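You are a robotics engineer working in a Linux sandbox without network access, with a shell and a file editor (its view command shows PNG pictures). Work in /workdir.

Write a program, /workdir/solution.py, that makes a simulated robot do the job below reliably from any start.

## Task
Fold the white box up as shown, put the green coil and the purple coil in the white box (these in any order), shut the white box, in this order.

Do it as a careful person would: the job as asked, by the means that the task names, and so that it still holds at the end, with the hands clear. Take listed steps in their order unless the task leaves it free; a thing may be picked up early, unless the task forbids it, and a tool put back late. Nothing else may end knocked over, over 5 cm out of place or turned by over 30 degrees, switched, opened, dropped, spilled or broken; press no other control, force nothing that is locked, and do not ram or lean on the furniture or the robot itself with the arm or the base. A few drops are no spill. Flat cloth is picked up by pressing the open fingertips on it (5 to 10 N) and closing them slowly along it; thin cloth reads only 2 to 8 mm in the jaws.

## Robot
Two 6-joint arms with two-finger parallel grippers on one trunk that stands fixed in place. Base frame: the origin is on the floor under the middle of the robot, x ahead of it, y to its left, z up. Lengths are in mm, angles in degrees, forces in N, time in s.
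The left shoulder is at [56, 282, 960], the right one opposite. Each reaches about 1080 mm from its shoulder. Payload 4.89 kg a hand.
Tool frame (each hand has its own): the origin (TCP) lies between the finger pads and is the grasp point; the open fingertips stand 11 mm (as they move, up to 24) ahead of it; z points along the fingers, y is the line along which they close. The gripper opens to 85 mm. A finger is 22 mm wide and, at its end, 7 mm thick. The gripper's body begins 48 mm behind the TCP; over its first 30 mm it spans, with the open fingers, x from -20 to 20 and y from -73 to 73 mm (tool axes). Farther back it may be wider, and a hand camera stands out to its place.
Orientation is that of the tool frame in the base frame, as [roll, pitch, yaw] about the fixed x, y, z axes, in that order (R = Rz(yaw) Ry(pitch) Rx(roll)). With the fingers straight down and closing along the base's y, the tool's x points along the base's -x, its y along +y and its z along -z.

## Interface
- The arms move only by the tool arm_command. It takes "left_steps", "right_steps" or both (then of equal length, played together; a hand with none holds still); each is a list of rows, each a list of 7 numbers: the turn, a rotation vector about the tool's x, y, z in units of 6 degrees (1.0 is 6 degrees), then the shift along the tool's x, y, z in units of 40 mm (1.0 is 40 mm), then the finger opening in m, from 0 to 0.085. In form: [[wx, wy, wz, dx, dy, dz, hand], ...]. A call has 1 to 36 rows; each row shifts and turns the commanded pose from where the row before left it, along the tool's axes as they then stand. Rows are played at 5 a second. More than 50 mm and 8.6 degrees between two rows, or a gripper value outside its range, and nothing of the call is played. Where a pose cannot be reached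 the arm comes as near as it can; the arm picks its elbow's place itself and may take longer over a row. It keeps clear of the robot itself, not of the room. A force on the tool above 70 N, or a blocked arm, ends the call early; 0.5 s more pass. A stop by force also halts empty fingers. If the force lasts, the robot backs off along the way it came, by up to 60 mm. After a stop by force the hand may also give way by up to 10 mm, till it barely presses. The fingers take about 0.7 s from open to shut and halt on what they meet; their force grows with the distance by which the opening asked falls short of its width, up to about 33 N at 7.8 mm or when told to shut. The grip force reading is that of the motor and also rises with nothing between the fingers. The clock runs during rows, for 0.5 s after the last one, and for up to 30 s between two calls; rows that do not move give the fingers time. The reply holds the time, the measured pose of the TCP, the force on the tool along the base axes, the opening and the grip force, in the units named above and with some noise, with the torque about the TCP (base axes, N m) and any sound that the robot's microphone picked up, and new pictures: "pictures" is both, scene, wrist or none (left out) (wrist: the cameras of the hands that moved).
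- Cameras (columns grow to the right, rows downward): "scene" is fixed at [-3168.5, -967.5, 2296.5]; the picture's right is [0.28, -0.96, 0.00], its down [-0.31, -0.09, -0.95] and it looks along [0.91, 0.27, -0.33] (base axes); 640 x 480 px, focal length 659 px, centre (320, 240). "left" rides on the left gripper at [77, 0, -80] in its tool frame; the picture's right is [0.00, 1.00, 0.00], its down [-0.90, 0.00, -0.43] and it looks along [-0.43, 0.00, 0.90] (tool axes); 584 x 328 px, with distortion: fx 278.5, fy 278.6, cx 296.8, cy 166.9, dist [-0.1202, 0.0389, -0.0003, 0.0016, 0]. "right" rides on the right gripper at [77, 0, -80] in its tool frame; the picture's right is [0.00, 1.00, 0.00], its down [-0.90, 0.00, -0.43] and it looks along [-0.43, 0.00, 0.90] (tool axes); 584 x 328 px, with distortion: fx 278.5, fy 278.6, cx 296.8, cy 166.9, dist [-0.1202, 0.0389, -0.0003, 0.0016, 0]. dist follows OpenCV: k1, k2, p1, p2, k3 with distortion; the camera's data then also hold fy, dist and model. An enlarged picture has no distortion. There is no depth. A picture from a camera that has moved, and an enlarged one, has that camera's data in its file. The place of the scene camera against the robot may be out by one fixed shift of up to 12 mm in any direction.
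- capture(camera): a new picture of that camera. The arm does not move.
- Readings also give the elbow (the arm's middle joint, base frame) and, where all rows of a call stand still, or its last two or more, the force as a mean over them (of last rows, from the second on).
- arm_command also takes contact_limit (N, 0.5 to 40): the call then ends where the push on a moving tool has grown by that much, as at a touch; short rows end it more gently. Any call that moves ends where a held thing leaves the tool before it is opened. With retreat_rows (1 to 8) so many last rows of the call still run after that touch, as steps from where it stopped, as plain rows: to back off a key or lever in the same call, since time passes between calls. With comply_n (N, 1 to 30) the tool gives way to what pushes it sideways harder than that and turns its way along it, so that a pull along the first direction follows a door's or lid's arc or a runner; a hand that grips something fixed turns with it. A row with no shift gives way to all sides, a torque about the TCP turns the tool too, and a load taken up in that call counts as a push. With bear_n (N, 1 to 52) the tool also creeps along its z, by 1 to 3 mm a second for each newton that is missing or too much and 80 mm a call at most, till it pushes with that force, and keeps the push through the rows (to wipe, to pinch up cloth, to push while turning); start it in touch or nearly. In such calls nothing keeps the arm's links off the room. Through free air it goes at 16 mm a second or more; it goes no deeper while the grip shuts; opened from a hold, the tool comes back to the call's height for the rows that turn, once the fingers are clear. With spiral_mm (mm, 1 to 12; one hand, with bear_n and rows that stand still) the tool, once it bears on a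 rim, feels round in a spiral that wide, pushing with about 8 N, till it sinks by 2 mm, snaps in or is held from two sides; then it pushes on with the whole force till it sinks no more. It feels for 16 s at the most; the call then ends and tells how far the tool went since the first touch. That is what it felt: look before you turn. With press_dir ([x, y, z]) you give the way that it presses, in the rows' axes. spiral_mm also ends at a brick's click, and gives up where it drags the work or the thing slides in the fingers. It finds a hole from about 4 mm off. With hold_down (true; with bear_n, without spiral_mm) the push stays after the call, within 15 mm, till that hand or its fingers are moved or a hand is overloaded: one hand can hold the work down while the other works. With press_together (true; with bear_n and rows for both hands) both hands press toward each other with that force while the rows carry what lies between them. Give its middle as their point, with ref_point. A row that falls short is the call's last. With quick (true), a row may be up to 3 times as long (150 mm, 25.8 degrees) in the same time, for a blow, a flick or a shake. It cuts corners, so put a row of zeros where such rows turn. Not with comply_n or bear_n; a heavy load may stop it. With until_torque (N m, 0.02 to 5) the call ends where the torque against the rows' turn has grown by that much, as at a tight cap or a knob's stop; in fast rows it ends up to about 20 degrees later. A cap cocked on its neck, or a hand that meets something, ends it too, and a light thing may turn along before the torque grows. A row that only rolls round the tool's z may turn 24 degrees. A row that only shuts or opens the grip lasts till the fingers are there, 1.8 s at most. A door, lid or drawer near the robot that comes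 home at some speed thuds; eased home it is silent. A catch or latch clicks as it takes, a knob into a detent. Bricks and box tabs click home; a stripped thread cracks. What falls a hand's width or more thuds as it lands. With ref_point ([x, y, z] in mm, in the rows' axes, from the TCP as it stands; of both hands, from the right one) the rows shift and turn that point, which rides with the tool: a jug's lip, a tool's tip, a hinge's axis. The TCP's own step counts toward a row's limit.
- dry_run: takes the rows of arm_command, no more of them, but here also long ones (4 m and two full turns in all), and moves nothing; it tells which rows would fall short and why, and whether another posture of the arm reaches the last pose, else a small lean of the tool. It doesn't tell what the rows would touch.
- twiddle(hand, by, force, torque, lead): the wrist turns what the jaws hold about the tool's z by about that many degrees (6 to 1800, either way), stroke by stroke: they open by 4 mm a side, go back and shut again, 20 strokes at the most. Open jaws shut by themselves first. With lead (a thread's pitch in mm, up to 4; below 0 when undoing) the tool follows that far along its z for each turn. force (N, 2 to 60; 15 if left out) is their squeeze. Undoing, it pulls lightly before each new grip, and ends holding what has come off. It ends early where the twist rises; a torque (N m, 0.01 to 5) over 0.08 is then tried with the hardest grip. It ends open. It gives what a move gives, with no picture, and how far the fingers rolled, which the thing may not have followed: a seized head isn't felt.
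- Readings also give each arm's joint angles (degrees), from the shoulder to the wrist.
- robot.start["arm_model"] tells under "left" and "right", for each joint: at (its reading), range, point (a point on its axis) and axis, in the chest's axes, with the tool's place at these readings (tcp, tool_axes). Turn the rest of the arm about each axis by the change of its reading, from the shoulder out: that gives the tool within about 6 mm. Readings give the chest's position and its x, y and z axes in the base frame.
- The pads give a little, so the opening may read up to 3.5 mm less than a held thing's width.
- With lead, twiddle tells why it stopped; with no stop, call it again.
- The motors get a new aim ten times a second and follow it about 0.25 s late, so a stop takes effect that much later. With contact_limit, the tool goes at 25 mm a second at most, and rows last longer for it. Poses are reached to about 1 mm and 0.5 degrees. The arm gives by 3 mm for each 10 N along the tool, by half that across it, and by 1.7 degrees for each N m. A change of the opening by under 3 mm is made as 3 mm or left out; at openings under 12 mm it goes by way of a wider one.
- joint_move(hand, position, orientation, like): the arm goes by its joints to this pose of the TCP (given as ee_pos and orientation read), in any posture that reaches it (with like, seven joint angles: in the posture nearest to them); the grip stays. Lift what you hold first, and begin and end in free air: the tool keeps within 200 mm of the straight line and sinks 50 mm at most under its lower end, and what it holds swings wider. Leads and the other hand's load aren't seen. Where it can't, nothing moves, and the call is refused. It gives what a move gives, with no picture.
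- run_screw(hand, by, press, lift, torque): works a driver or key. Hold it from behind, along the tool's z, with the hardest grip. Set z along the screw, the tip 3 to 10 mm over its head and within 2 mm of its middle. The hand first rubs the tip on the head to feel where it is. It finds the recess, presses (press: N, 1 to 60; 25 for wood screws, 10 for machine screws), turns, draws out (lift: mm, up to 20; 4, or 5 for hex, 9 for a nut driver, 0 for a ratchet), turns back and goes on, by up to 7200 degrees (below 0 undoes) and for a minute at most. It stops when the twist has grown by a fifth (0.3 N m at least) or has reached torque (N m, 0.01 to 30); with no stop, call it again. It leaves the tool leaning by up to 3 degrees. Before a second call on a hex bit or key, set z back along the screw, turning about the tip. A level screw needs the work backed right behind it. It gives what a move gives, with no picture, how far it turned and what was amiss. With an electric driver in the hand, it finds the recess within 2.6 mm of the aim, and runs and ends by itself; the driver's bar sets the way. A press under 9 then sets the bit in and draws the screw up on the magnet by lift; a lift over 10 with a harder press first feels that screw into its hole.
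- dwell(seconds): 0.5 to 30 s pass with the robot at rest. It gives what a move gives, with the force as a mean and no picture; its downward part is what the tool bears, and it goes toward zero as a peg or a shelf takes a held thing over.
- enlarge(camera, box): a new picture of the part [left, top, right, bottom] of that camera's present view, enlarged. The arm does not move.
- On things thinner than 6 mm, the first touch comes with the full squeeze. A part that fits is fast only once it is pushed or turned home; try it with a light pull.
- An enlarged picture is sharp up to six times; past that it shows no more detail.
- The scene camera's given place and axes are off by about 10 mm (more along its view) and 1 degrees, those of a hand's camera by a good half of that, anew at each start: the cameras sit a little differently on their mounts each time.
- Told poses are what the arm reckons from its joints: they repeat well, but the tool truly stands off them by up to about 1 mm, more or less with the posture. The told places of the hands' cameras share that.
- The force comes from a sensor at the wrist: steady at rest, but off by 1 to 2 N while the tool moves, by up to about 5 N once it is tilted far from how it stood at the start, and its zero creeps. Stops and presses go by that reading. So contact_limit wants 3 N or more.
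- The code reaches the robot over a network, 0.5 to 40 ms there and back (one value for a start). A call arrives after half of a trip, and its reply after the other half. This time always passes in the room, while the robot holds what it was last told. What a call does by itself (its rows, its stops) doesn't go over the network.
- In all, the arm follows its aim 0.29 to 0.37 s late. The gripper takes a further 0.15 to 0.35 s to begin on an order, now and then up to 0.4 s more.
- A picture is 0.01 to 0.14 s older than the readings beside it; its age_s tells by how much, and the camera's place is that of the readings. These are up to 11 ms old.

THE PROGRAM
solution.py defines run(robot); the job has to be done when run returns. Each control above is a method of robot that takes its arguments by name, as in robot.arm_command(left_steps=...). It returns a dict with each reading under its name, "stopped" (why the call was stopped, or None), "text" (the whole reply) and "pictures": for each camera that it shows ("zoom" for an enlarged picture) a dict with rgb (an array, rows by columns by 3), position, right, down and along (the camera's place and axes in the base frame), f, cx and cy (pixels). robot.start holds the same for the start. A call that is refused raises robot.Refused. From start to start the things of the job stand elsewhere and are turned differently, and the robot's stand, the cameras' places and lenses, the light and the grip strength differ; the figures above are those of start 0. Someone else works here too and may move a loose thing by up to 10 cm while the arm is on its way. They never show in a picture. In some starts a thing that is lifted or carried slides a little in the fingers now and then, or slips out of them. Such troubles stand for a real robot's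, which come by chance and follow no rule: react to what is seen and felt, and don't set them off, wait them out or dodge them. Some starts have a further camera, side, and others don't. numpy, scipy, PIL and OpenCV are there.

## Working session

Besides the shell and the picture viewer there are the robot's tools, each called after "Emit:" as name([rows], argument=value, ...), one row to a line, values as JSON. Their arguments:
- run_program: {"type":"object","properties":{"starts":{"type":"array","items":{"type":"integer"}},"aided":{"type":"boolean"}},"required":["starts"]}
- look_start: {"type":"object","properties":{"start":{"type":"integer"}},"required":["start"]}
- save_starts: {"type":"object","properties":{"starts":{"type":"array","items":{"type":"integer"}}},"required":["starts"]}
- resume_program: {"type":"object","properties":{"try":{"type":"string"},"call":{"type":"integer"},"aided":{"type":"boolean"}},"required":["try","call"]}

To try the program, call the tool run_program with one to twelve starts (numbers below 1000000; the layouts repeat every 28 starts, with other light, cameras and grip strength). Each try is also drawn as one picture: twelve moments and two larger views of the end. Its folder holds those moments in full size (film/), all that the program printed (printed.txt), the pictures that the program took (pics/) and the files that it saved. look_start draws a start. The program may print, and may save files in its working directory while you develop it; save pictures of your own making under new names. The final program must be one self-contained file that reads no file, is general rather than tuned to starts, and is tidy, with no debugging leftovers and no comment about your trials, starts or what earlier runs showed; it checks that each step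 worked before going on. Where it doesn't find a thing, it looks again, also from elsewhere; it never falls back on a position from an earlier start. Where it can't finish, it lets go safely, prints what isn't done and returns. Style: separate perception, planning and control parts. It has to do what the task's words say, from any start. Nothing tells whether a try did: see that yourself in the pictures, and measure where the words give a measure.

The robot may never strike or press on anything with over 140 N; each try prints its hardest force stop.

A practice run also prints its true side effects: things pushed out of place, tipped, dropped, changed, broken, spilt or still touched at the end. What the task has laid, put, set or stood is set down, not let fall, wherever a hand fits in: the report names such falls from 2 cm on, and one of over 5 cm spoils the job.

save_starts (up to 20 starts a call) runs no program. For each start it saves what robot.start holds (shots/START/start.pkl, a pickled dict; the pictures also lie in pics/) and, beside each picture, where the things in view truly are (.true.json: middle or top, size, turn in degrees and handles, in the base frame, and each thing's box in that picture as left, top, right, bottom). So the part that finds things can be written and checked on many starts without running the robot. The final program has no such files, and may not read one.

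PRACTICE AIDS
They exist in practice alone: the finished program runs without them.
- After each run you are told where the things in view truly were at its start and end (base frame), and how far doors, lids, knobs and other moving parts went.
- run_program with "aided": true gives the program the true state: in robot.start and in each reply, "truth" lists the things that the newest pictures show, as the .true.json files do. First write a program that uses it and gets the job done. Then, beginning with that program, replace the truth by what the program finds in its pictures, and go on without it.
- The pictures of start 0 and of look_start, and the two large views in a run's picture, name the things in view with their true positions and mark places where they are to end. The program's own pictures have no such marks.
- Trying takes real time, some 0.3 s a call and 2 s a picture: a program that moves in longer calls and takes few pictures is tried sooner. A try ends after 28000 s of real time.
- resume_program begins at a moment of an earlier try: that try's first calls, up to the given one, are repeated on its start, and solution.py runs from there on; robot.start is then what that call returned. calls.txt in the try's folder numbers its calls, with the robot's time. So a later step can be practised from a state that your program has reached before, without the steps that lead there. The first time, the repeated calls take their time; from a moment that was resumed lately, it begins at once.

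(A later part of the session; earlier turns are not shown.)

```bash
cd /workdir && cat dev/debug.py dev/e.py dev/clear.py dev/mock.py dev/off.py dev/top.py; ls runs | tail -60; cat last.sh sheet.py
```

```text
import json, pickle, sys, zlib, time as _time
LOG=open('log.txt','w')
def log(*a): print(*a,file=LOG); LOG.flush()
def f1(v): return '['+','.join('%.1f'%x for x in v)+']'
A=vec; rot=turn; Rot=Rotation
TH={}; NCALL=[0]; ABORT=[True]; KIN={}; VIEWS=[]; PEEK=[True]
def take(r):
    for t in r.get('truth') or []:
        TH[t['name'] if t['name']!='coil' else 'coil%d'%len([k for k in TH if k.startswith('coil')])]=t
class Proxy:
    def __init__(s,robot): s._r=robot
    def __getattr__(s,n):
        f=getattr(s._r,n)
        if n in('start','Refused'): return f
        def g(*a,**k):
            NCALL[0]+=1; r=f(*a,**k)
            if r.get('truth'):
                for k_ in [k_ for k_ in TH if k_.startswith('coil')]: del TH[k_]
                TH.clear(); take(r)
            return r
        return g
_move=Arms.move; _init=Arms.__init__
def dinit(s,robot):
    _init(s,Proxy(robot)); m=robot.start.get('arm_model') or pickle.loads(bytes.fromhex(MODEL))
    for h in HANDS: KIN[h]=Kin(m[h],vec(0,0,960))
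    take(robot.start)
def caller():
    f=sys._getframe(2)
    while f.f_code.co_name in('go','arrive','dmove','rise','lift_clear','come_down','press','set_grip'): f=f.f_back
    return '%s:%d'%(f.f_code.co_name,f.f_lineno)
def dmove(s,hand,*path,**k):
    tag=caller(); other=HANDS[hand=='left']; o=s.pose(other); So=KIN[other].spheres(o.p,o.R,o.grip)[0]; worst=1e9; miss=0; wall=0
    P=s.subdivide(s.aim[hand],path,k.get('step',30),k.get('swing',6))
    for q in P[::3]+P[-1:]:
        S,e=KIN[hand].spheres(q.p,q.R,q.grip); worst=min(worst,gap(S,So)[0]); miss=max(miss,e); wall=max(wall,abs(KIN[hand].fk(KIN[hand].q)[2][2:,1]).max()*(hand=='left'))
    if worst<20 or miss>2 or wall>640: log('   !! gap %.0f miss %.0f wall %.0f'%(worst,miss,wall),tag)
    n=len(s.sounds); st=_move(s,hand,*path,**k); p=s.pose(hand)
    log(tag,'#%d t=%.0f'%(NCALL[0],s.readings['time']),hand[0].upper(),'p'+f1(p.p),'e'+f1(p.p-s.aim[hand].p),'F'+f1(s.force(hand)),'o%.1f'%p.grip,'| oF'+f1(s.force(other)),(st or '').replace('stopped in ','').replace('the force on the tool','F')[:50],s.sounds[n:].strip())
    return st
Arms.move=dmove; Arms.__init__=dinit
SHORT={'near side':'ls','far side':'rs','near front ear':'lfe','far front ear':'rfe','near back ear':'lbe','far back ear':'rbe','front wall':'fw','wall top':'wt','inner wall':'iw','back wall':'bw','lid':'L','near wing':'llw','far wing':'rlw','flap':'lf'}
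def angles():
    ab=lambda n:''.join(w[0] for w in n.split()[2:]).replace('l','L',1) if n.endswith(' lid') else ''.join(w[0] for w in n.split()[2:])
    return {ab(t['name']):t['now'] for t in TH.values() if 'now' in t}
def peek(arms,tag='',cam='scene',only=None):
    if not PEEK[0]: return
    r=arms.robot.capture(camera=cam); b=TH.get('white box'); an=angles()
    if not b: return
    log('  LOOK',tag,'%d,%d,%d y%d t%d'%(*b.get('centre'),b.get('yaw'),b.get('tilt')),' '.join('%s%.0f'%(k,an[k]) for k in (only.split() if only else SHORT.values()) if abs(an.get(k,0))>2))
def wrap(cls,name,after=None,before=None):
    f=getattr(cls,name)
    def g(s,*a,**k):
        if before: before(s,*a,**k)
        r=f(s,*a,**k)
        if after: after(s,r,*a,**k)
        return r
    setattr(cls,name,g)
def told(s,r,*a,**k):
    b=TH.get('white box'); B=s.box; an=angles()
    log('  SEE',f1(B.origin),'y%.1f'%B.yaw,*(['err',f1(B.origin-vec(*b['centre'])+Z),'%.1f'%(B.yaw-b['yaw'])] if b else []),'sup%.2f'%LAST[0],' '.join('%s%.0f/%s'%(SHORT[n],s.folds[n],'%.0f'%an[SHORT[n]] if SHORT[n] in an else '?') for n in SHORT if n in s.springy))
LAST=[0]; _fit=fit_box
def fit_box(*a,**k):
    r=_fit(*a,**k); LAST[0]=r.support
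    if r.support<=GOOD_SUPPORT: log('   poor fit %.2f'%r.support)
    if k.get('calibrate'): log('  MOUNT',*[f1(m) for m in r.mounts.values()])
    return r
wrap(Scene,'watch',told); wrap(Scene,'study',told)
wrap(Scene,'survey',lambda s,r:log('  EDGE',f1(s.edge)))
def coiltold(s,r,view,colour):
    T=[vec(*t['centre']) for k,t in TH.items() if k.startswith('coil')]
    log('  COIL',colour,f1(s.coils[colour]) if r else None,*(['err',f1(min((s.coils[colour]-t for t in T),key=np.linalg.norm))] if r and T else []))
wrap(Scene,'note_coil',coiltold)
def keepview(s,v,hand):
    pic=dict(v.picture); pic['rgb']=cv2.imencode('.png',pic['rgb'])[1].tobytes()
    with open('views.pkl','ab') as f: pickle.dump(dict(n=NCALL[0],hand=hand,pic=pic,poses=[tuple(s.arms.pose(h)) for h in HANDS],mount=v.mount,truth=list(TH.values())),f)
wrap(Eyes,'take',keepview)
_print=print
def print(*a,**k):
    if 'file' not in k: _print('  PRINT',*a,file=LOG)
    _print(*a,**k)
STEP=[0]; FIRST=[0]; LASTSTEP=[99]; STATE=[None]
def state(j):
    s=j.scene; B=s.box
    return dict(box=B and (*B.origin,B.yaw),folds=s.folds,springy=s.springy,coils=s.coils,edge=s.edge,mounts=s.eyes.mounts,pinned=j.pinned,aim={h:tuple(j.arms.aim[h]) for h in HANDS},n=NCALL[0])
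def restore(j,d):
    s=j.scene; j.skills.box=BoxFrame(*d['box']); s.folds=d['folds']; s.springy=d['springy']; s.coils=d['coils']; s.edge=d['edge']; s.eyes.mounts=d['mounts']; j.pinned=d['pinned']; NCALL[0]=d['n']
    for h in HANDS: j.arms.aim[h]=Pose(*d['aim'][h])
_attempt=Job.attempt
def dattempt(j,step):
    i=STEP[0]; STEP[0]+=1
    if i<FIRST[0]: return
    if i==FIRST[0] and STATE[0]:
        restore(j,pickle.loads(zlib.decompress(bytes.fromhex(STATE[0]))))
        globals()['is_bare_table']=lambda *a:True
    if i>LASTSTEP[0]: raise SystemExit
    with open('states.txt','a') as f: _print(i,NCALL[0],zlib.compress(pickle.dumps(state(j))).hex(),file=f)
    log('== STEP',i,j.steps()[i][0],'call',NCALL[0]); return _attempt(j,step)
Job.attempt=dattempt
for _n in 'raise_front hold_back_ears roll_front bear_on_top lock_front raise_lid bring_lid_over tuck_flap'.split():
    wrap(Skills,_n,lambda s,r,*a,_n=_n,**k:peek(s.arms,_n))
def hand_pts(g):
    P=[]; tl=finger_reach(g)
    for sy in(1,-1):
        for z in np.arange(tl-7,tl-44,-9):
            for x in(-4,4): P.append((x,sy*(g/2+6.5),z,7.5))
        a=A(sy*(g/2+12),tl-45); c=A(sy*(53+g*.13),-62-g*.3); d=A(sy*(25+g*.42),tl-47)
        for t in np.linspace(0,1,7):
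            for q in(a+(A(sy*13,-70)-a)*t,d+(c-d)*t):
                for x in(-10,10): P.append((x,q[0],q[1],10))
    for y in(-24,0,24):
        for z in(-68,-85): P.append((0,y,z,21))
    for z in np.arange(-125,-255,-15): P.append((0,0,z,40))
    for z in(-105,):
        for x,y in((0,18),(0,-18),(18,0),(-18,0)): P.append((x,y,z,21))
    P+=[(83,0,-95,20),(60,0,-110,9),(48,0,-117,9),(-42,0,-95,20),(-42,0,-110,20)]
    return np.array(P,float)
class Kin:
    def __init__(s,m,chest):
        s.m=m; s.ix=[0,1,3,4,5,6]; s.q0=np.array(m['at'])[s.ix]; s.pt=np.array(m['point'])[s.ix]+chest; s.ax=np.array(m['axis'])[s.ix]
        s.p0=np.array(m['tcp'])+chest; s.R0=np.array(m['tool_axes']).T; s.rng=np.array(m['range'])[s.ix]; s.q=s.q0.copy()
    def fk(s,q):
        R=np.eye(3); t=np.zeros(3); pts=[]; axs=[]
        for i in range(6):
            p=R@s.pt[i]+t; a=R@s.ax[i]; pts.append(p); axs.append(a); Q=rot(a,q[i]-s.q0[i]); R=Q@R; t=Q@(t-p)+p
        return R@s.p0+t,R@s.R0,np.array(pts),np.array(axs)
    def ik(s,p,R):
        q=s.q.copy()
        for it in range(80):
            pp,RR,pts,axs=s.fk(q); e=np.r_[p-pp,200*Rot.from_matrix(R@RR.T).as_rotvec()]
            if np.linalg.norm(e)<.3: break
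            J=np.vstack([np.cross(axs,pp-pts).T,200*axs.T]); d=np.degrees(J.T@np.linalg.solve(J@J.T+100*np.eye(6),e))
            q=np.clip(q+d*min(1,15/np.abs(d).max()),s.rng[:,0],s.rng[:,1])
        s.q=q; return q,np.linalg.norm(e)
    def spheres(s,p,R,g):
        q,err=s.ik(p,R); _,_,pts,axs=s.fk(q); H=hand_pts(g); S=[np.c_[p+H[:,:3]@R.T,H[:,3]]]; w=p-242*R[:,2]
        seg=lambda a,b,r: np.c_[np.linspace(a,b,max(2,int(np.linalg.norm(a-b)/20))),np.full(max(2,int(np.linalg.norm(a-b)/20)),r)]
        S+=[seg(w-15*R[:,2],w,42),seg(w,pts[4]+15*unit(pts[4]-w),42),seg(pts[4],pts[3],42),seg(pts[3],pts[2],45)]
        return np.vstack(S),err
def gap(a,b):
    D=np.linalg.norm(a[:,None,:3]-b[None,:,:3],axis=2)-a[:,None,3]-b[None,:,3]; i,k=np.unravel_index(D.argmin(),D.shape); return D.min(),i,k
exec(open('/workdir/dev/off.py').read())
LOG=sys.stdout
class Mock:
    class Refused(Exception): pass
    def __init__(s):
        s.P={h:Pose(vec(544,y,1000),DOWN,85) for h,y in(('left',273),('right',-134))}; s.start=s.read()
    def read(s,st=None):
        d=dict(time=0,stopped=st,heard='click')
        for h,p in s.P.items(): d.update({h+'_ee_pos':p.p,h+'_orientation':Rotation.from_matrix(p.R).as_euler('xyz',degrees=True),h+'_opening':p.grip,h+'_wrist_force':[0,0,0]})
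        return d
    def dwell(s,**k): return s.read()
    def capture(s,camera): return dict(pictures={camera:None})
    def arm_command(s,**k):
        st=None
        for h in HANDS:
            R_=k.get(h+'_steps')
            if R_:
                if k.get('contact_limit',99)<6: R_=R_[:max(1,len(R_)*2//5)]; st='contact'
                for r in R_:
                    p,R,g=s.P[h]; assert np.linalg.norm(r[3:6])<1.25 and np.linalg.norm(r[:3])<8.6/6
                    s.P[h]=Pose(p+R@vec(*r[3:6])*40,R@Rotation.from_rotvec(vec(*r[:3])*6,degrees=True).as_matrix(),r[6]*1000)
                if 'bear_n' in k and len(R_)<9 and not np.any(np.array(R_)[:,:6]): s.P[h]=shifted(s.P[h],-10*Z)
        return s.read(st)
_log=log
def log(*a):
    if '!!' in str(a[0]) or '==' in str(a[0]): _print(*a)
Eyes.take=lambda s,h:None
Scene.watch=lambda s,hand,v=40,*f:s.eyes.look(hand,s.box.at(0,v),tilt=10,distance=340)
Scene.note_coil=lambda s,v,c:True
def fit_box(v,b,f,**k): return Sighting(b,f,1,{})
Skills.holds_coil=lambda s,h:True
is_bare_table=lambda *a:True
Skills.clamp_front=lambda s:s.come_down('right',s.clamp_pose(30))
_cc=Skills.carry_coil
def cc(s,*a):
    try: _cc(s,*a)
    except Failure: s.lift_clear(a[0],130)
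Skills.carry_coil=cc
for edge,coils in((576,[(670,-72),(995,103)]),(690,[(747,49),(1050,-70)])):
    _print('#########',edge); j=Job(Mock()); j.scene.edge=(edge,0); j.skills.box=BoxFrame(860,315,740,5) if edge>600 else BoxFrame(746,245,740,-179); j.scene.coils={c:vec(*p,740) for c,p in zip(COIL_HUES,coils)}
    j.scene.study()
    for n,st in j.steps()[1:]:
        _print('==',n); st()
    _print(NCALL)
import glob,os
_o=os.getcwd(); 
_src=''.join(open(f).read() for f in sorted(glob.glob('/workdir/src/*.py'))+['/workdir/dev/model.py','/workdir/dev/clear.py','/workdir/dev/debug.py'])
os.chdir('/tmp'); exec(compile(_src,'/tmp/all.py','exec')); open('/tmp/all.py','w').write(_src); os.chdir(_o)
_m=pickle.loads(bytes.fromhex(MODEL))
for h in HANDS: KIN[h]=Kin(_m[h],vec(0,0,960))
np.set_printoptions(precision=1,suppress=True,linewidth=150)
import cv2, json, numpy as np, pickle
def proj(c,P):
    d=P-np.array(c['position']); x=d@c['right'];y=d@c['down'];z=d@c['along']
    bad=z<10; z=np.where(bad,1,z)
    x=x/z;y=y/z
    if 'dist' in c:
        k1,k2,p1,p2,k3=c['dist'];r=x*x+y*y;s=1+k1*r+k2*r*r
        x,y=x*s+2*p1*x*y+p2*(r+2*x*x),y*s+p1*(r+2*y*y)+2*p2*x*y
        bad|=r>3
    return np.where(bad,-1,x*c['f']+c['cx']),y*c.get('fy',c['f'])+c['cy']
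if __name__=='__main__':
    T=[]
    for s in range(28):
        d=pickle.load(open(f'shots/{s}/start.pkl','rb'))
        Y,X=np.meshgrid(np.arange(800,-500,-3.),np.arange(1200,450,-3.))
        P=np.stack([X,Y,740+0*X],-1); o=np.zeros(X.shape+(3,),np.uint8)
        for cam in ('left','right'):
            c=d['pictures'][cam]; u,v=proj(c,P)
            o=np.maximum(o,cv2.remap(c['rgb'][...,::-1].copy(),u.astype('f4'),v.astype('f4'),cv2.INTER_LINEAR))
        for x in range(500,1200,100): cv2.line(o,(0,(1200-x)//3),(o.shape[1] if x==600 else 8,(1200-x)//3),(255,255,0))
        cv2.line(o,(800//3,0),(800//3,o.shape[0]),(255,255,0))
        cv2.putText(o,str(s),(5,20),0,.7,(0,255,255),2); T.append(o)
    cv2.imwrite('pics/a.png',np.vstack([np.hstack(T[i:i+4]) for i in range(0,28,4)]))
003_start2
004_start2
005_start2
006_start2
007_start15
008_start2
009_start2
010_start2
011_start2
012_start2
013_start2
014_start2
015_start2
016_start2
017_start2
018_start2
019_start2
020_start2
021_start2
022_start2
023_start2
024_start2
025_start2
026_start2
027_start2
028_start2
029_start2
030_start2
031_start2
032_start2
033_start2
034_start2
035_start2
036_start2
037_start2
038_start2
039_start2
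040_start2
041_start2
042_start2
043_start2
044_start2
045_start2
046_start2
047_start2
048_start2
049_start2
050_start15
050_start2
050_start24
051_start2
#!/bin/bash
d=$(ls -d runs/* | sort -V | tail -1); echo $d; grep -vE "^(rise|set_grip|${2:-zzz}):.*\] *$" $d/log.txt | cut -c1-${1:-170}
import sys, cv2, numpy as np
def sheet(files, out, cols=3, scale=1.0, labels=None):
    ims=[cv2.imread(f) for f in files]
    h=max(i.shape[0] for i in ims); w=max(i.shape[1] for i in ims)
    rows=(len(ims)+cols-1)//cols
    S=np.zeros((rows*h,cols*w,3),np.uint8)
    for k,i in enumerate(ims):
        r,c=divmod(k,cols)
        S[r*h:r*h+i.shape[0],c*w:c*w+i.shape[1]]=i
        cv2.putText(S,labels[k] if labels else files[k][-40:],(c*w+3,r*h+14),0,0.5,(0,255,255),1)
    if scale!=1: S=cv2.resize(S,None,fx=scale,fy=scale,interpolation=cv2.INTER_AREA if scale<1 else cv2.INTER_CUBIC)
    cv2.imwrite(out,S)
if __name__=='__main__':
    sheet(sys.argv[4:],sys.argv[1],int(sys.argv[2]),float(sys.argv[3]))
```

View /workdir/start0/pics/000_scene.png

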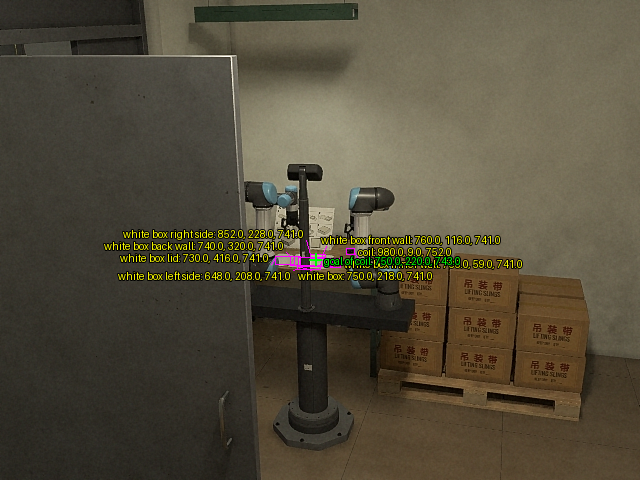

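```bash
cd /workdir && ls old && cat old/sk.py
```

```text
e.py
e_shut.py
lib.py
sk.py
src_v1
HULL=np.array([(sx*x,sy*y,-z) for sx in(1,-1) for sy in(1,-1) for z in range(0,37,2) for x,y in((11,6.5),(8,np.interp(z,[0,4,8.5,30],[6.5,11,13,13.5])))])
def tiplen(g): return 11+57.15*(np.sqrt(1-(g/114.3-0.0924)**2)-0.759)
class Job:
    def __init__(s,robot):
        s.b=Bot(robot); s.robot=robot
    def locate(s,tag=''):
        b=s.b; b.look(tag=tag); t=b.th['white box']
        s.c=A(t['centre'][0],t['centre'][1],740); s.B=rot(Z,t['yaw']); s.U,s.V=s.B[:,0],s.B[:,1]
    def P(s,u,v,w=0): return s.c+s.B@A(u,v,w)
    def D(s,u,v,w=0): return s.B@A(u,v,w)
    def mv(s,h,w,**k):
        st=s.b.go(**{h:w},**k)
        if st and 'held thing' in st: st=s.b.go(**{h:w[-1] if isinstance(w,list) else w},**k)
        return st
    def sync(s,h): s.b.cmd[h]=s.b.pose(h)
    def up(s,h,w=110):
        s.sync(h); p,R=s.b.cmd[h]; s.mv(h,(A(p[0],p[1],max(p[2],740+w)),R,None),tag='up'); s.sync(h)
    def park(s,h):
        s.up(h); sg=1 if h=='left' else -1
        s.mv(h,(A(s.c[0]-40,s.c[1]+sg*330,940),DOWN,None),tag='park')
    def hold(s,h,at,lean,deg,n=35,g=0):
        lean=unit(lean); z=-Z*np.cos(np.radians(deg))-lean*np.sin(np.radians(deg))
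        y=np.cross(Z,lean); R=frame(z,y)
        if (R[:,0]@lean)<0: R=frame(z,-y)
        if abs(lean[0])<0.5: R=frame(z,lean); R=R if R[0,0]<0 else frame(z,-lean)
        s.up(h)
        T=A(0,0,tiplen(g))
        s.mv(h,[(at+90*Z-R@T,R,g),(at+16*Z-R@T,R,g)],tag='hover')
        s.mv(h,s.b.cmd[h]+(g,),tag='bear',bear_n=n,hold=8,hold_down=True,press_dir=[float(x) for x in R.T@-Z])
    def toolfor(s,h,e,tilt):
        away=A(-1,0.9 if h=='left' else -0.9,0)
        z=-Z*np.cos(np.radians(tilt))-e*np.sin(np.radians(tilt))
        R=frame(z,e); sg=1
        if R[:,0]@away<0: R=frame(z,-e); sg=-1
        return R,sg
    def lift(s,h,H,e,L,table=True,N=15,top=52,g=34):
        b=s.b; R,sg=s.toolfor(h,e,5 if table else 20); T=A(0,sg*g/2,tiplen(g)); at=lambda p:(p-R@T,R,g)
        s.up(h)
        s.mv(h,[at(H+e*(L+8)+Z*90),at(H+e*(L+8)+Z*6)],tag='over')
        if table: s.mv(h,at(H+e*(L+8)-Z*6),tag='touch',contact_limit=4,step=1.5)
        else: s.mv(h,at(H+e*(L+8)-Z*4),tag='low')
        f0=b.force(h)@e
        d=10
        for i in range(8):
            s.mv(h,(b.cmd[h][0]-e*d,R,g),hold=2,step=2.5,tag='in')
            f=b.force(h)@e-f0
            if f>N-2: break
            d=(N-f)/3.0 if f>2.5 else 4
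        p0=b.cmd[h][0]; squeeze=(b.pose(h)[0]-p0)@e
        Lr=L-squeeze-1
        s.mv(h,[(p0-e*(L-squeeze)+Lr*(e*np.cos(t)+Z*np.sin(t)),R,g) for t in np.radians(np.arange(4,top+1,4))],hold=2,tag='lift')
        s.mv(h,[(b.cmd[h][0]+e*14+Z*8,R,g)],tag='let go',step=4)
    def push(s,h,H,e,L,a0,a1,g=34,r=None,again=False,dwell=8):
        r=r or L-10
        R,sg=s.toolfor(h,e,0); T=A(0,sg*g/2,tiplen(g)); at=lambda p:(p-R@T,R,g)
        def pt(a):
            t=np.radians(a)
            if a<=90: return H+e*(L*np.cos(t)+1.5*np.sin(t))+Z*max(3,1.5+L*np.sin(t)-(L-r))
            return H+e*(r*np.cos(t)+1.5*np.sin(t))+Z*(1.5+r*np.sin(t)-1.5*np.cos(t))
        if not again: s.mv(h,[at(H+e*(L+8)+Z*60),at(H+e*(L+8)+Z*4)],tag='behind')
        s.mv(h,[at(pt(a)) for a in np.linspace(a0,a1,int((a1-a0)/7))],hold=2,tag='push')
        if dwell: s.robot.dwell(seconds=dwell); s.b.look(tag='max')
        s.mv(h,[at(pt(a)) for a in np.linspace(a1,min(a1-70,85),8)]+[at(pt(55))],tag='ease')
    def ear(s,h,su,sv,a1,side=88):
        t=np.radians(side); ax=s.D(su*np.cos(t),0,np.sin(t)); n=s.D(-su*np.sin(t),0,np.cos(t))
        H=s.P(su*76.5,sv*73.2,1.5)
        e=s.V*sv
        def pt(a):
            t=np.radians(a); d=e*np.cos(t)+n*np.sin(t); m=e*np.sin(t)-n*np.cos(t)
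            R=frame(-Z-m*np.interp(a,[60,120],[0,.14]),s.V); hull=HULL@R.T
            return (H+ax*13+d*42+m*(1.5+(-hull@m).max())-R[:,2]*24.5,R,0)
        s.up(h); p=pt(-45)
        s.mv(h,[(p[0]+70*Z,p[1],0),p],tag='by ear')
        s.mv(h,[pt(a) for a in np.linspace(-45,a1,22)],hold=2,tag='ear')
        s.mv(h,[pt(a) for a in np.linspace(a1,60,10)],tag='ease')
        s.up(h)
    def chain(s,th,ps,r):
        d=lambda a: s.D(0,-np.cos(np.radians(a)),np.sin(np.radians(a)))
        return s.P(0,-76.5,1.5)+51.2*d(th)+6.8*d(th+ps/2)+r*d(th+ps)+1.5*d(th+ps-90), d(th+ps), d(th+ps-90)
    def raise_front(s,h):
        e=-s.V; g=34; lam=15
        R,sg=s.toolfor(h,e,lam); T=A(0,sg*g/2,tiplen(g)); at=lambda p:(p-R@T,R,g)
        def pt(th,ps):
            if th+ps<90-lam: p=s.chain(th,ps,50.4)[0]+R[:,2]*13; p[2]=max(p[2],744); return p
            return s.chain(th,ps,37.4)[0]
        s.mv(h,[at(s.P(0,-195,60)),at(s.P(0,-195,4))],tag='behind')
        s.mv(h,[at(pt(0,p)) for p in np.linspace(10,42,5)],hold=2,tag='raise'); s.b.look()
        for a,b_ in ((0,30),(30,60),(60,92)):
            s.mv(h,[at(pt(t,42)) for t in np.linspace(a,b_,7)],hold=2,tag='raise'); s.b.look()
        s.mv(h,[at(pt(92,p)) for p in np.linspace(42,60,5)],hold=2,tag='raise'); s.b.look()
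        s.mv(h,[at(pt(t,p)) for t,p in np.linspace((92,60),(30,10),12)],tag='ease'); s.b.look()
        s.up(h,150)
    def roll(s,h,again=False):
        e=-s.V
        K=s.P(0,-78,30)
        def pose(th,ps,W=None):
            lam=min(35,(180-ps)/2); r=np.interp(ps,[90,150],[35,32])
            R,sg=s.toolfor(h,e,lam); inw=-sg*R[:,1]; z=R[:,2]
            p,d,n=s.chain(th,ps,r)
            v=min((inw*y-z*k for y,k in((0,0),(6.5,0),(11,4),(13,8.5))),key=lambda q:q@n)
            tip=p-v
            W=W or max((tip-K)@s.V/(inw@s.V),0)
            return (tip-inw*W/2-z*tiplen(W),R,W)
        W0=pose(90,90)[2]; log('W0',W0)
        if again:
            p=pose(90,125); s.mv(h,[(p[0]+50*Z+20*e,p[1],p[2]),p],tag='behind')
        else:
            p=pose(22,5,W0)
            s.mv(h,[(p[0]+60*Z+30*e,p[1],W0),p],tag='behind')
            s.mv(h,[pose(t,p,W0) for t,p in np.linspace((22,5),(90,30),12)]+[pose(90,p,W0) for p in range(35,91,5)],hold=2,tag='roll90'); s.b.look()
        for a,b_ in ((90,110),(110,130),(130,150),(150,165),(165,176))[2*again:]:
            s.mv(h,[pose(90,p) for p in np.linspace(a,b_,6)[1:]],hold=2,tag='roll%d'%b_); s.b.look()
        p,R,W=pose(90,180)
        s.mv(h,(p,R,0),hold=5,tag='squeeze'); s.b.look()
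        s.mv(h,(p,R,30),hold=5,tag='open'); s.b.look()
        s.up(h,150)
    def drag(s,h,goal,yaw=0,grip=(0,40)):
        b=s.b; g=85; R=s.B@DOWN; s.up(h)
        p=s.P(*grip,3+11)
        s.mv(h,[(p+80*Z,R,g),(p+6*Z,R,g)],tag='over')
        s.mv(h,(p+6*Z,R,g),bear_n=14,hold=4,tag='bear')
        B=rot(Z,yaw); q=A(*goal,0)+B@A(*grip,0); q[2]=b.cmd[h][0][2]
        s.mv(h,(q,B@DOWN,g),bear_n=14,step=8,turn=2,tag='drag')
        s.up(h,60)
    def view(s,h,target,along,dist,xdir):
        along=unit(along); xd=unit(xdir-np.dot(xdir,along)*along)
        C=np.column_stack([xd,np.cross(along,xd),along]); a=unit([-.43,0,.9]); Ct=np.column_stack([unit([.9,0,.43]),Y,a])
        R=C@Ct.T; return (target-along*dist-R@A(77,0,-80),R,85)
    def zoom(s,h,P,half,name):
        c=s.robot.capture(camera=h)['pictures'][h]; d=P-A(*c['position']); x,y,z=d@A(*c['right']),d@A(*c['down']),d@A(*c['along'])
        r2=(x*x+y*y)/z/z; k=1-.12*r2+.039*r2*r2
        u,v=c['cx']+c['f']*x/z*k,c['cy']+c['f']*y/z*k; w=c['f']*half/z
        im=s.robot.enlarge(camera=h,box=[float(max(0,u-w)),float(max(0,v-w*.7)),float(min(583,u+w)),float(min(327,v+w*.7))])['pictures']['zoom']['rgb']
        cv2.imwrite(name+'.png',im[...,::-1])
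    def fold(s,h,H,e,L,a1,table=True,N=13,g=34,dwell=8):
        b=s.b; R,sg=s.toolfor(h,e,5 if table else 12); T=A(0,sg*g/2,tiplen(g)); at=lambda p,R=R:(p-R@T,R,g)
        s.up(h)
        s.mv(h,[at(H+e*(L+8)+Z*90),at(H+e*(L+8)+Z*6)],tag='over')
        if table: s.mv(h,at(H+e*(L+8)-Z*6),tag='touch',contact_limit=4,step=1.5)
        else: s.mv(h,at(H+e*(L+8)-Z*4),tag='low')
        f0=b.force(h)@e; d=9
        for i in range(8):
            s.mv(h,(b.cmd[h][0]-e*d,R,g),hold=2,step=2.5,tag='in')
            f=b.force(h)@e-f0
            if f>N-2: break
            d=(N-f)/3.0 if f>2.5 else 4
        p0=b.cmd[h][0]; squeeze=(b.pose(h)[0]-p0)@e
        Lr=L-squeeze-1; r=L-10; R0=s.toolfor(h,e,0)[0]
        W=[(p0-e*(L-squeeze)+Lr*(e*np.cos(t)+Z*np.sin(t)),R,g) for t in np.radians(np.arange(4,49,4))]
        z0=(W[-1][0]+R@T-H)[2]
        def pt(a):
            t=np.radians(a)
            if a<=90: return H+e*(L*np.cos(t)+1.5*np.sin(t))+Z*max(z0,1.5+L*np.sin(t)-(L-r))
            return H+e*(r*np.cos(t)+1.5*np.sin(t))+Z*(1.5+r*np.sin(t)-1.5*np.cos(t))
        s.mv(h,W+[at(pt(a),R0) for a in np.linspace(62,a1,14)],hold=2,tag='fold')
        if dwell: s.robot.dwell(seconds=dwell); s.b.look(tag='max')
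        s.mv(h,[at(pt(a),R0) for a in np.linspace(a1,75,8)],tag='ease')
        s.up(h,90)
    def lidpt(s,bw,ld,r,n,u=0):
        d=lambda a: s.D(0,np.cos(np.radians(a)),np.sin(np.radians(a)))
        return s.P(u,76.5,1.5)+51.2*d(bw)+r*d(bw+ld)+n*d(bw+ld+90)
    def leanV(s,deg):
        t=np.radians(deg); z=-Z*np.cos(t)-s.V*np.sin(t); R=frame(z,s.U)
        return R if R[:,0]@(s.V*np.cos(t)-Z*np.sin(t))>0 else frame(z,-s.U)
    def pinch_front(s,h,u=40,lean=0):
        t=np.radians(lean); R=frame(-Z*np.cos(t)+s.U*np.sin(t),s.V); at=lambda w,g:(s.P(u,-73.1,w)-R@A(0,0,24.5),R,g)
        s.up(h); s.mv(h,[at(110,30),at(18,30)],tag='over'); s.mv(h,at(18,0),hold=5,tag='pinch')
    def raise_lid(s,h):
        def pose(bw,g,back=0):
            R=s.leanV(55-bw); return (s.lidpt(bw,0,85,22,-69)-R[:,2]*(12+back),R,g)
        s.up(h); p=pose(0,24,50)
        s.mv(h,[(p[0]+50*Z,p[1],24),p,pose(0,24)],tag='over'); s.mv(h,pose(0,0),hold=5,tag='pinch'); s.b.look()
        for a in (0,30,60):
            s.mv(h,[pose(t,0) for t in np.linspace(a,a+30,6)[1:]],hold=2,tag='raise'); s.b.look()
        s.robot.dwell(seconds=6)
        s.mv(h,[pose(t,0) for t in np.linspace(90,55,6)[1:]],hold=2,tag='ease'); s.b.look()
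        s.mv(h,pose(55,24),hold=4,tag='open'); s.mv(h,pose(55,24,60),tag='off'); s.b.look()
    def lidtool(s,bw,ld,r,u=0):
        R=s.leanV(np.clip(108-bw-ld,0,60)); n=s.lidpt(bw,ld,0,-1)-s.lidpt(bw,ld,0,0); hull=HULL@R.T; k=(hull@n).argmin()
        q=hull[k]-s.U*(hull[k]@s.U)
        return (s.lidpt(bw,ld,r,-1.5,u)-q-R[:,2]*24.5,R,0)
```

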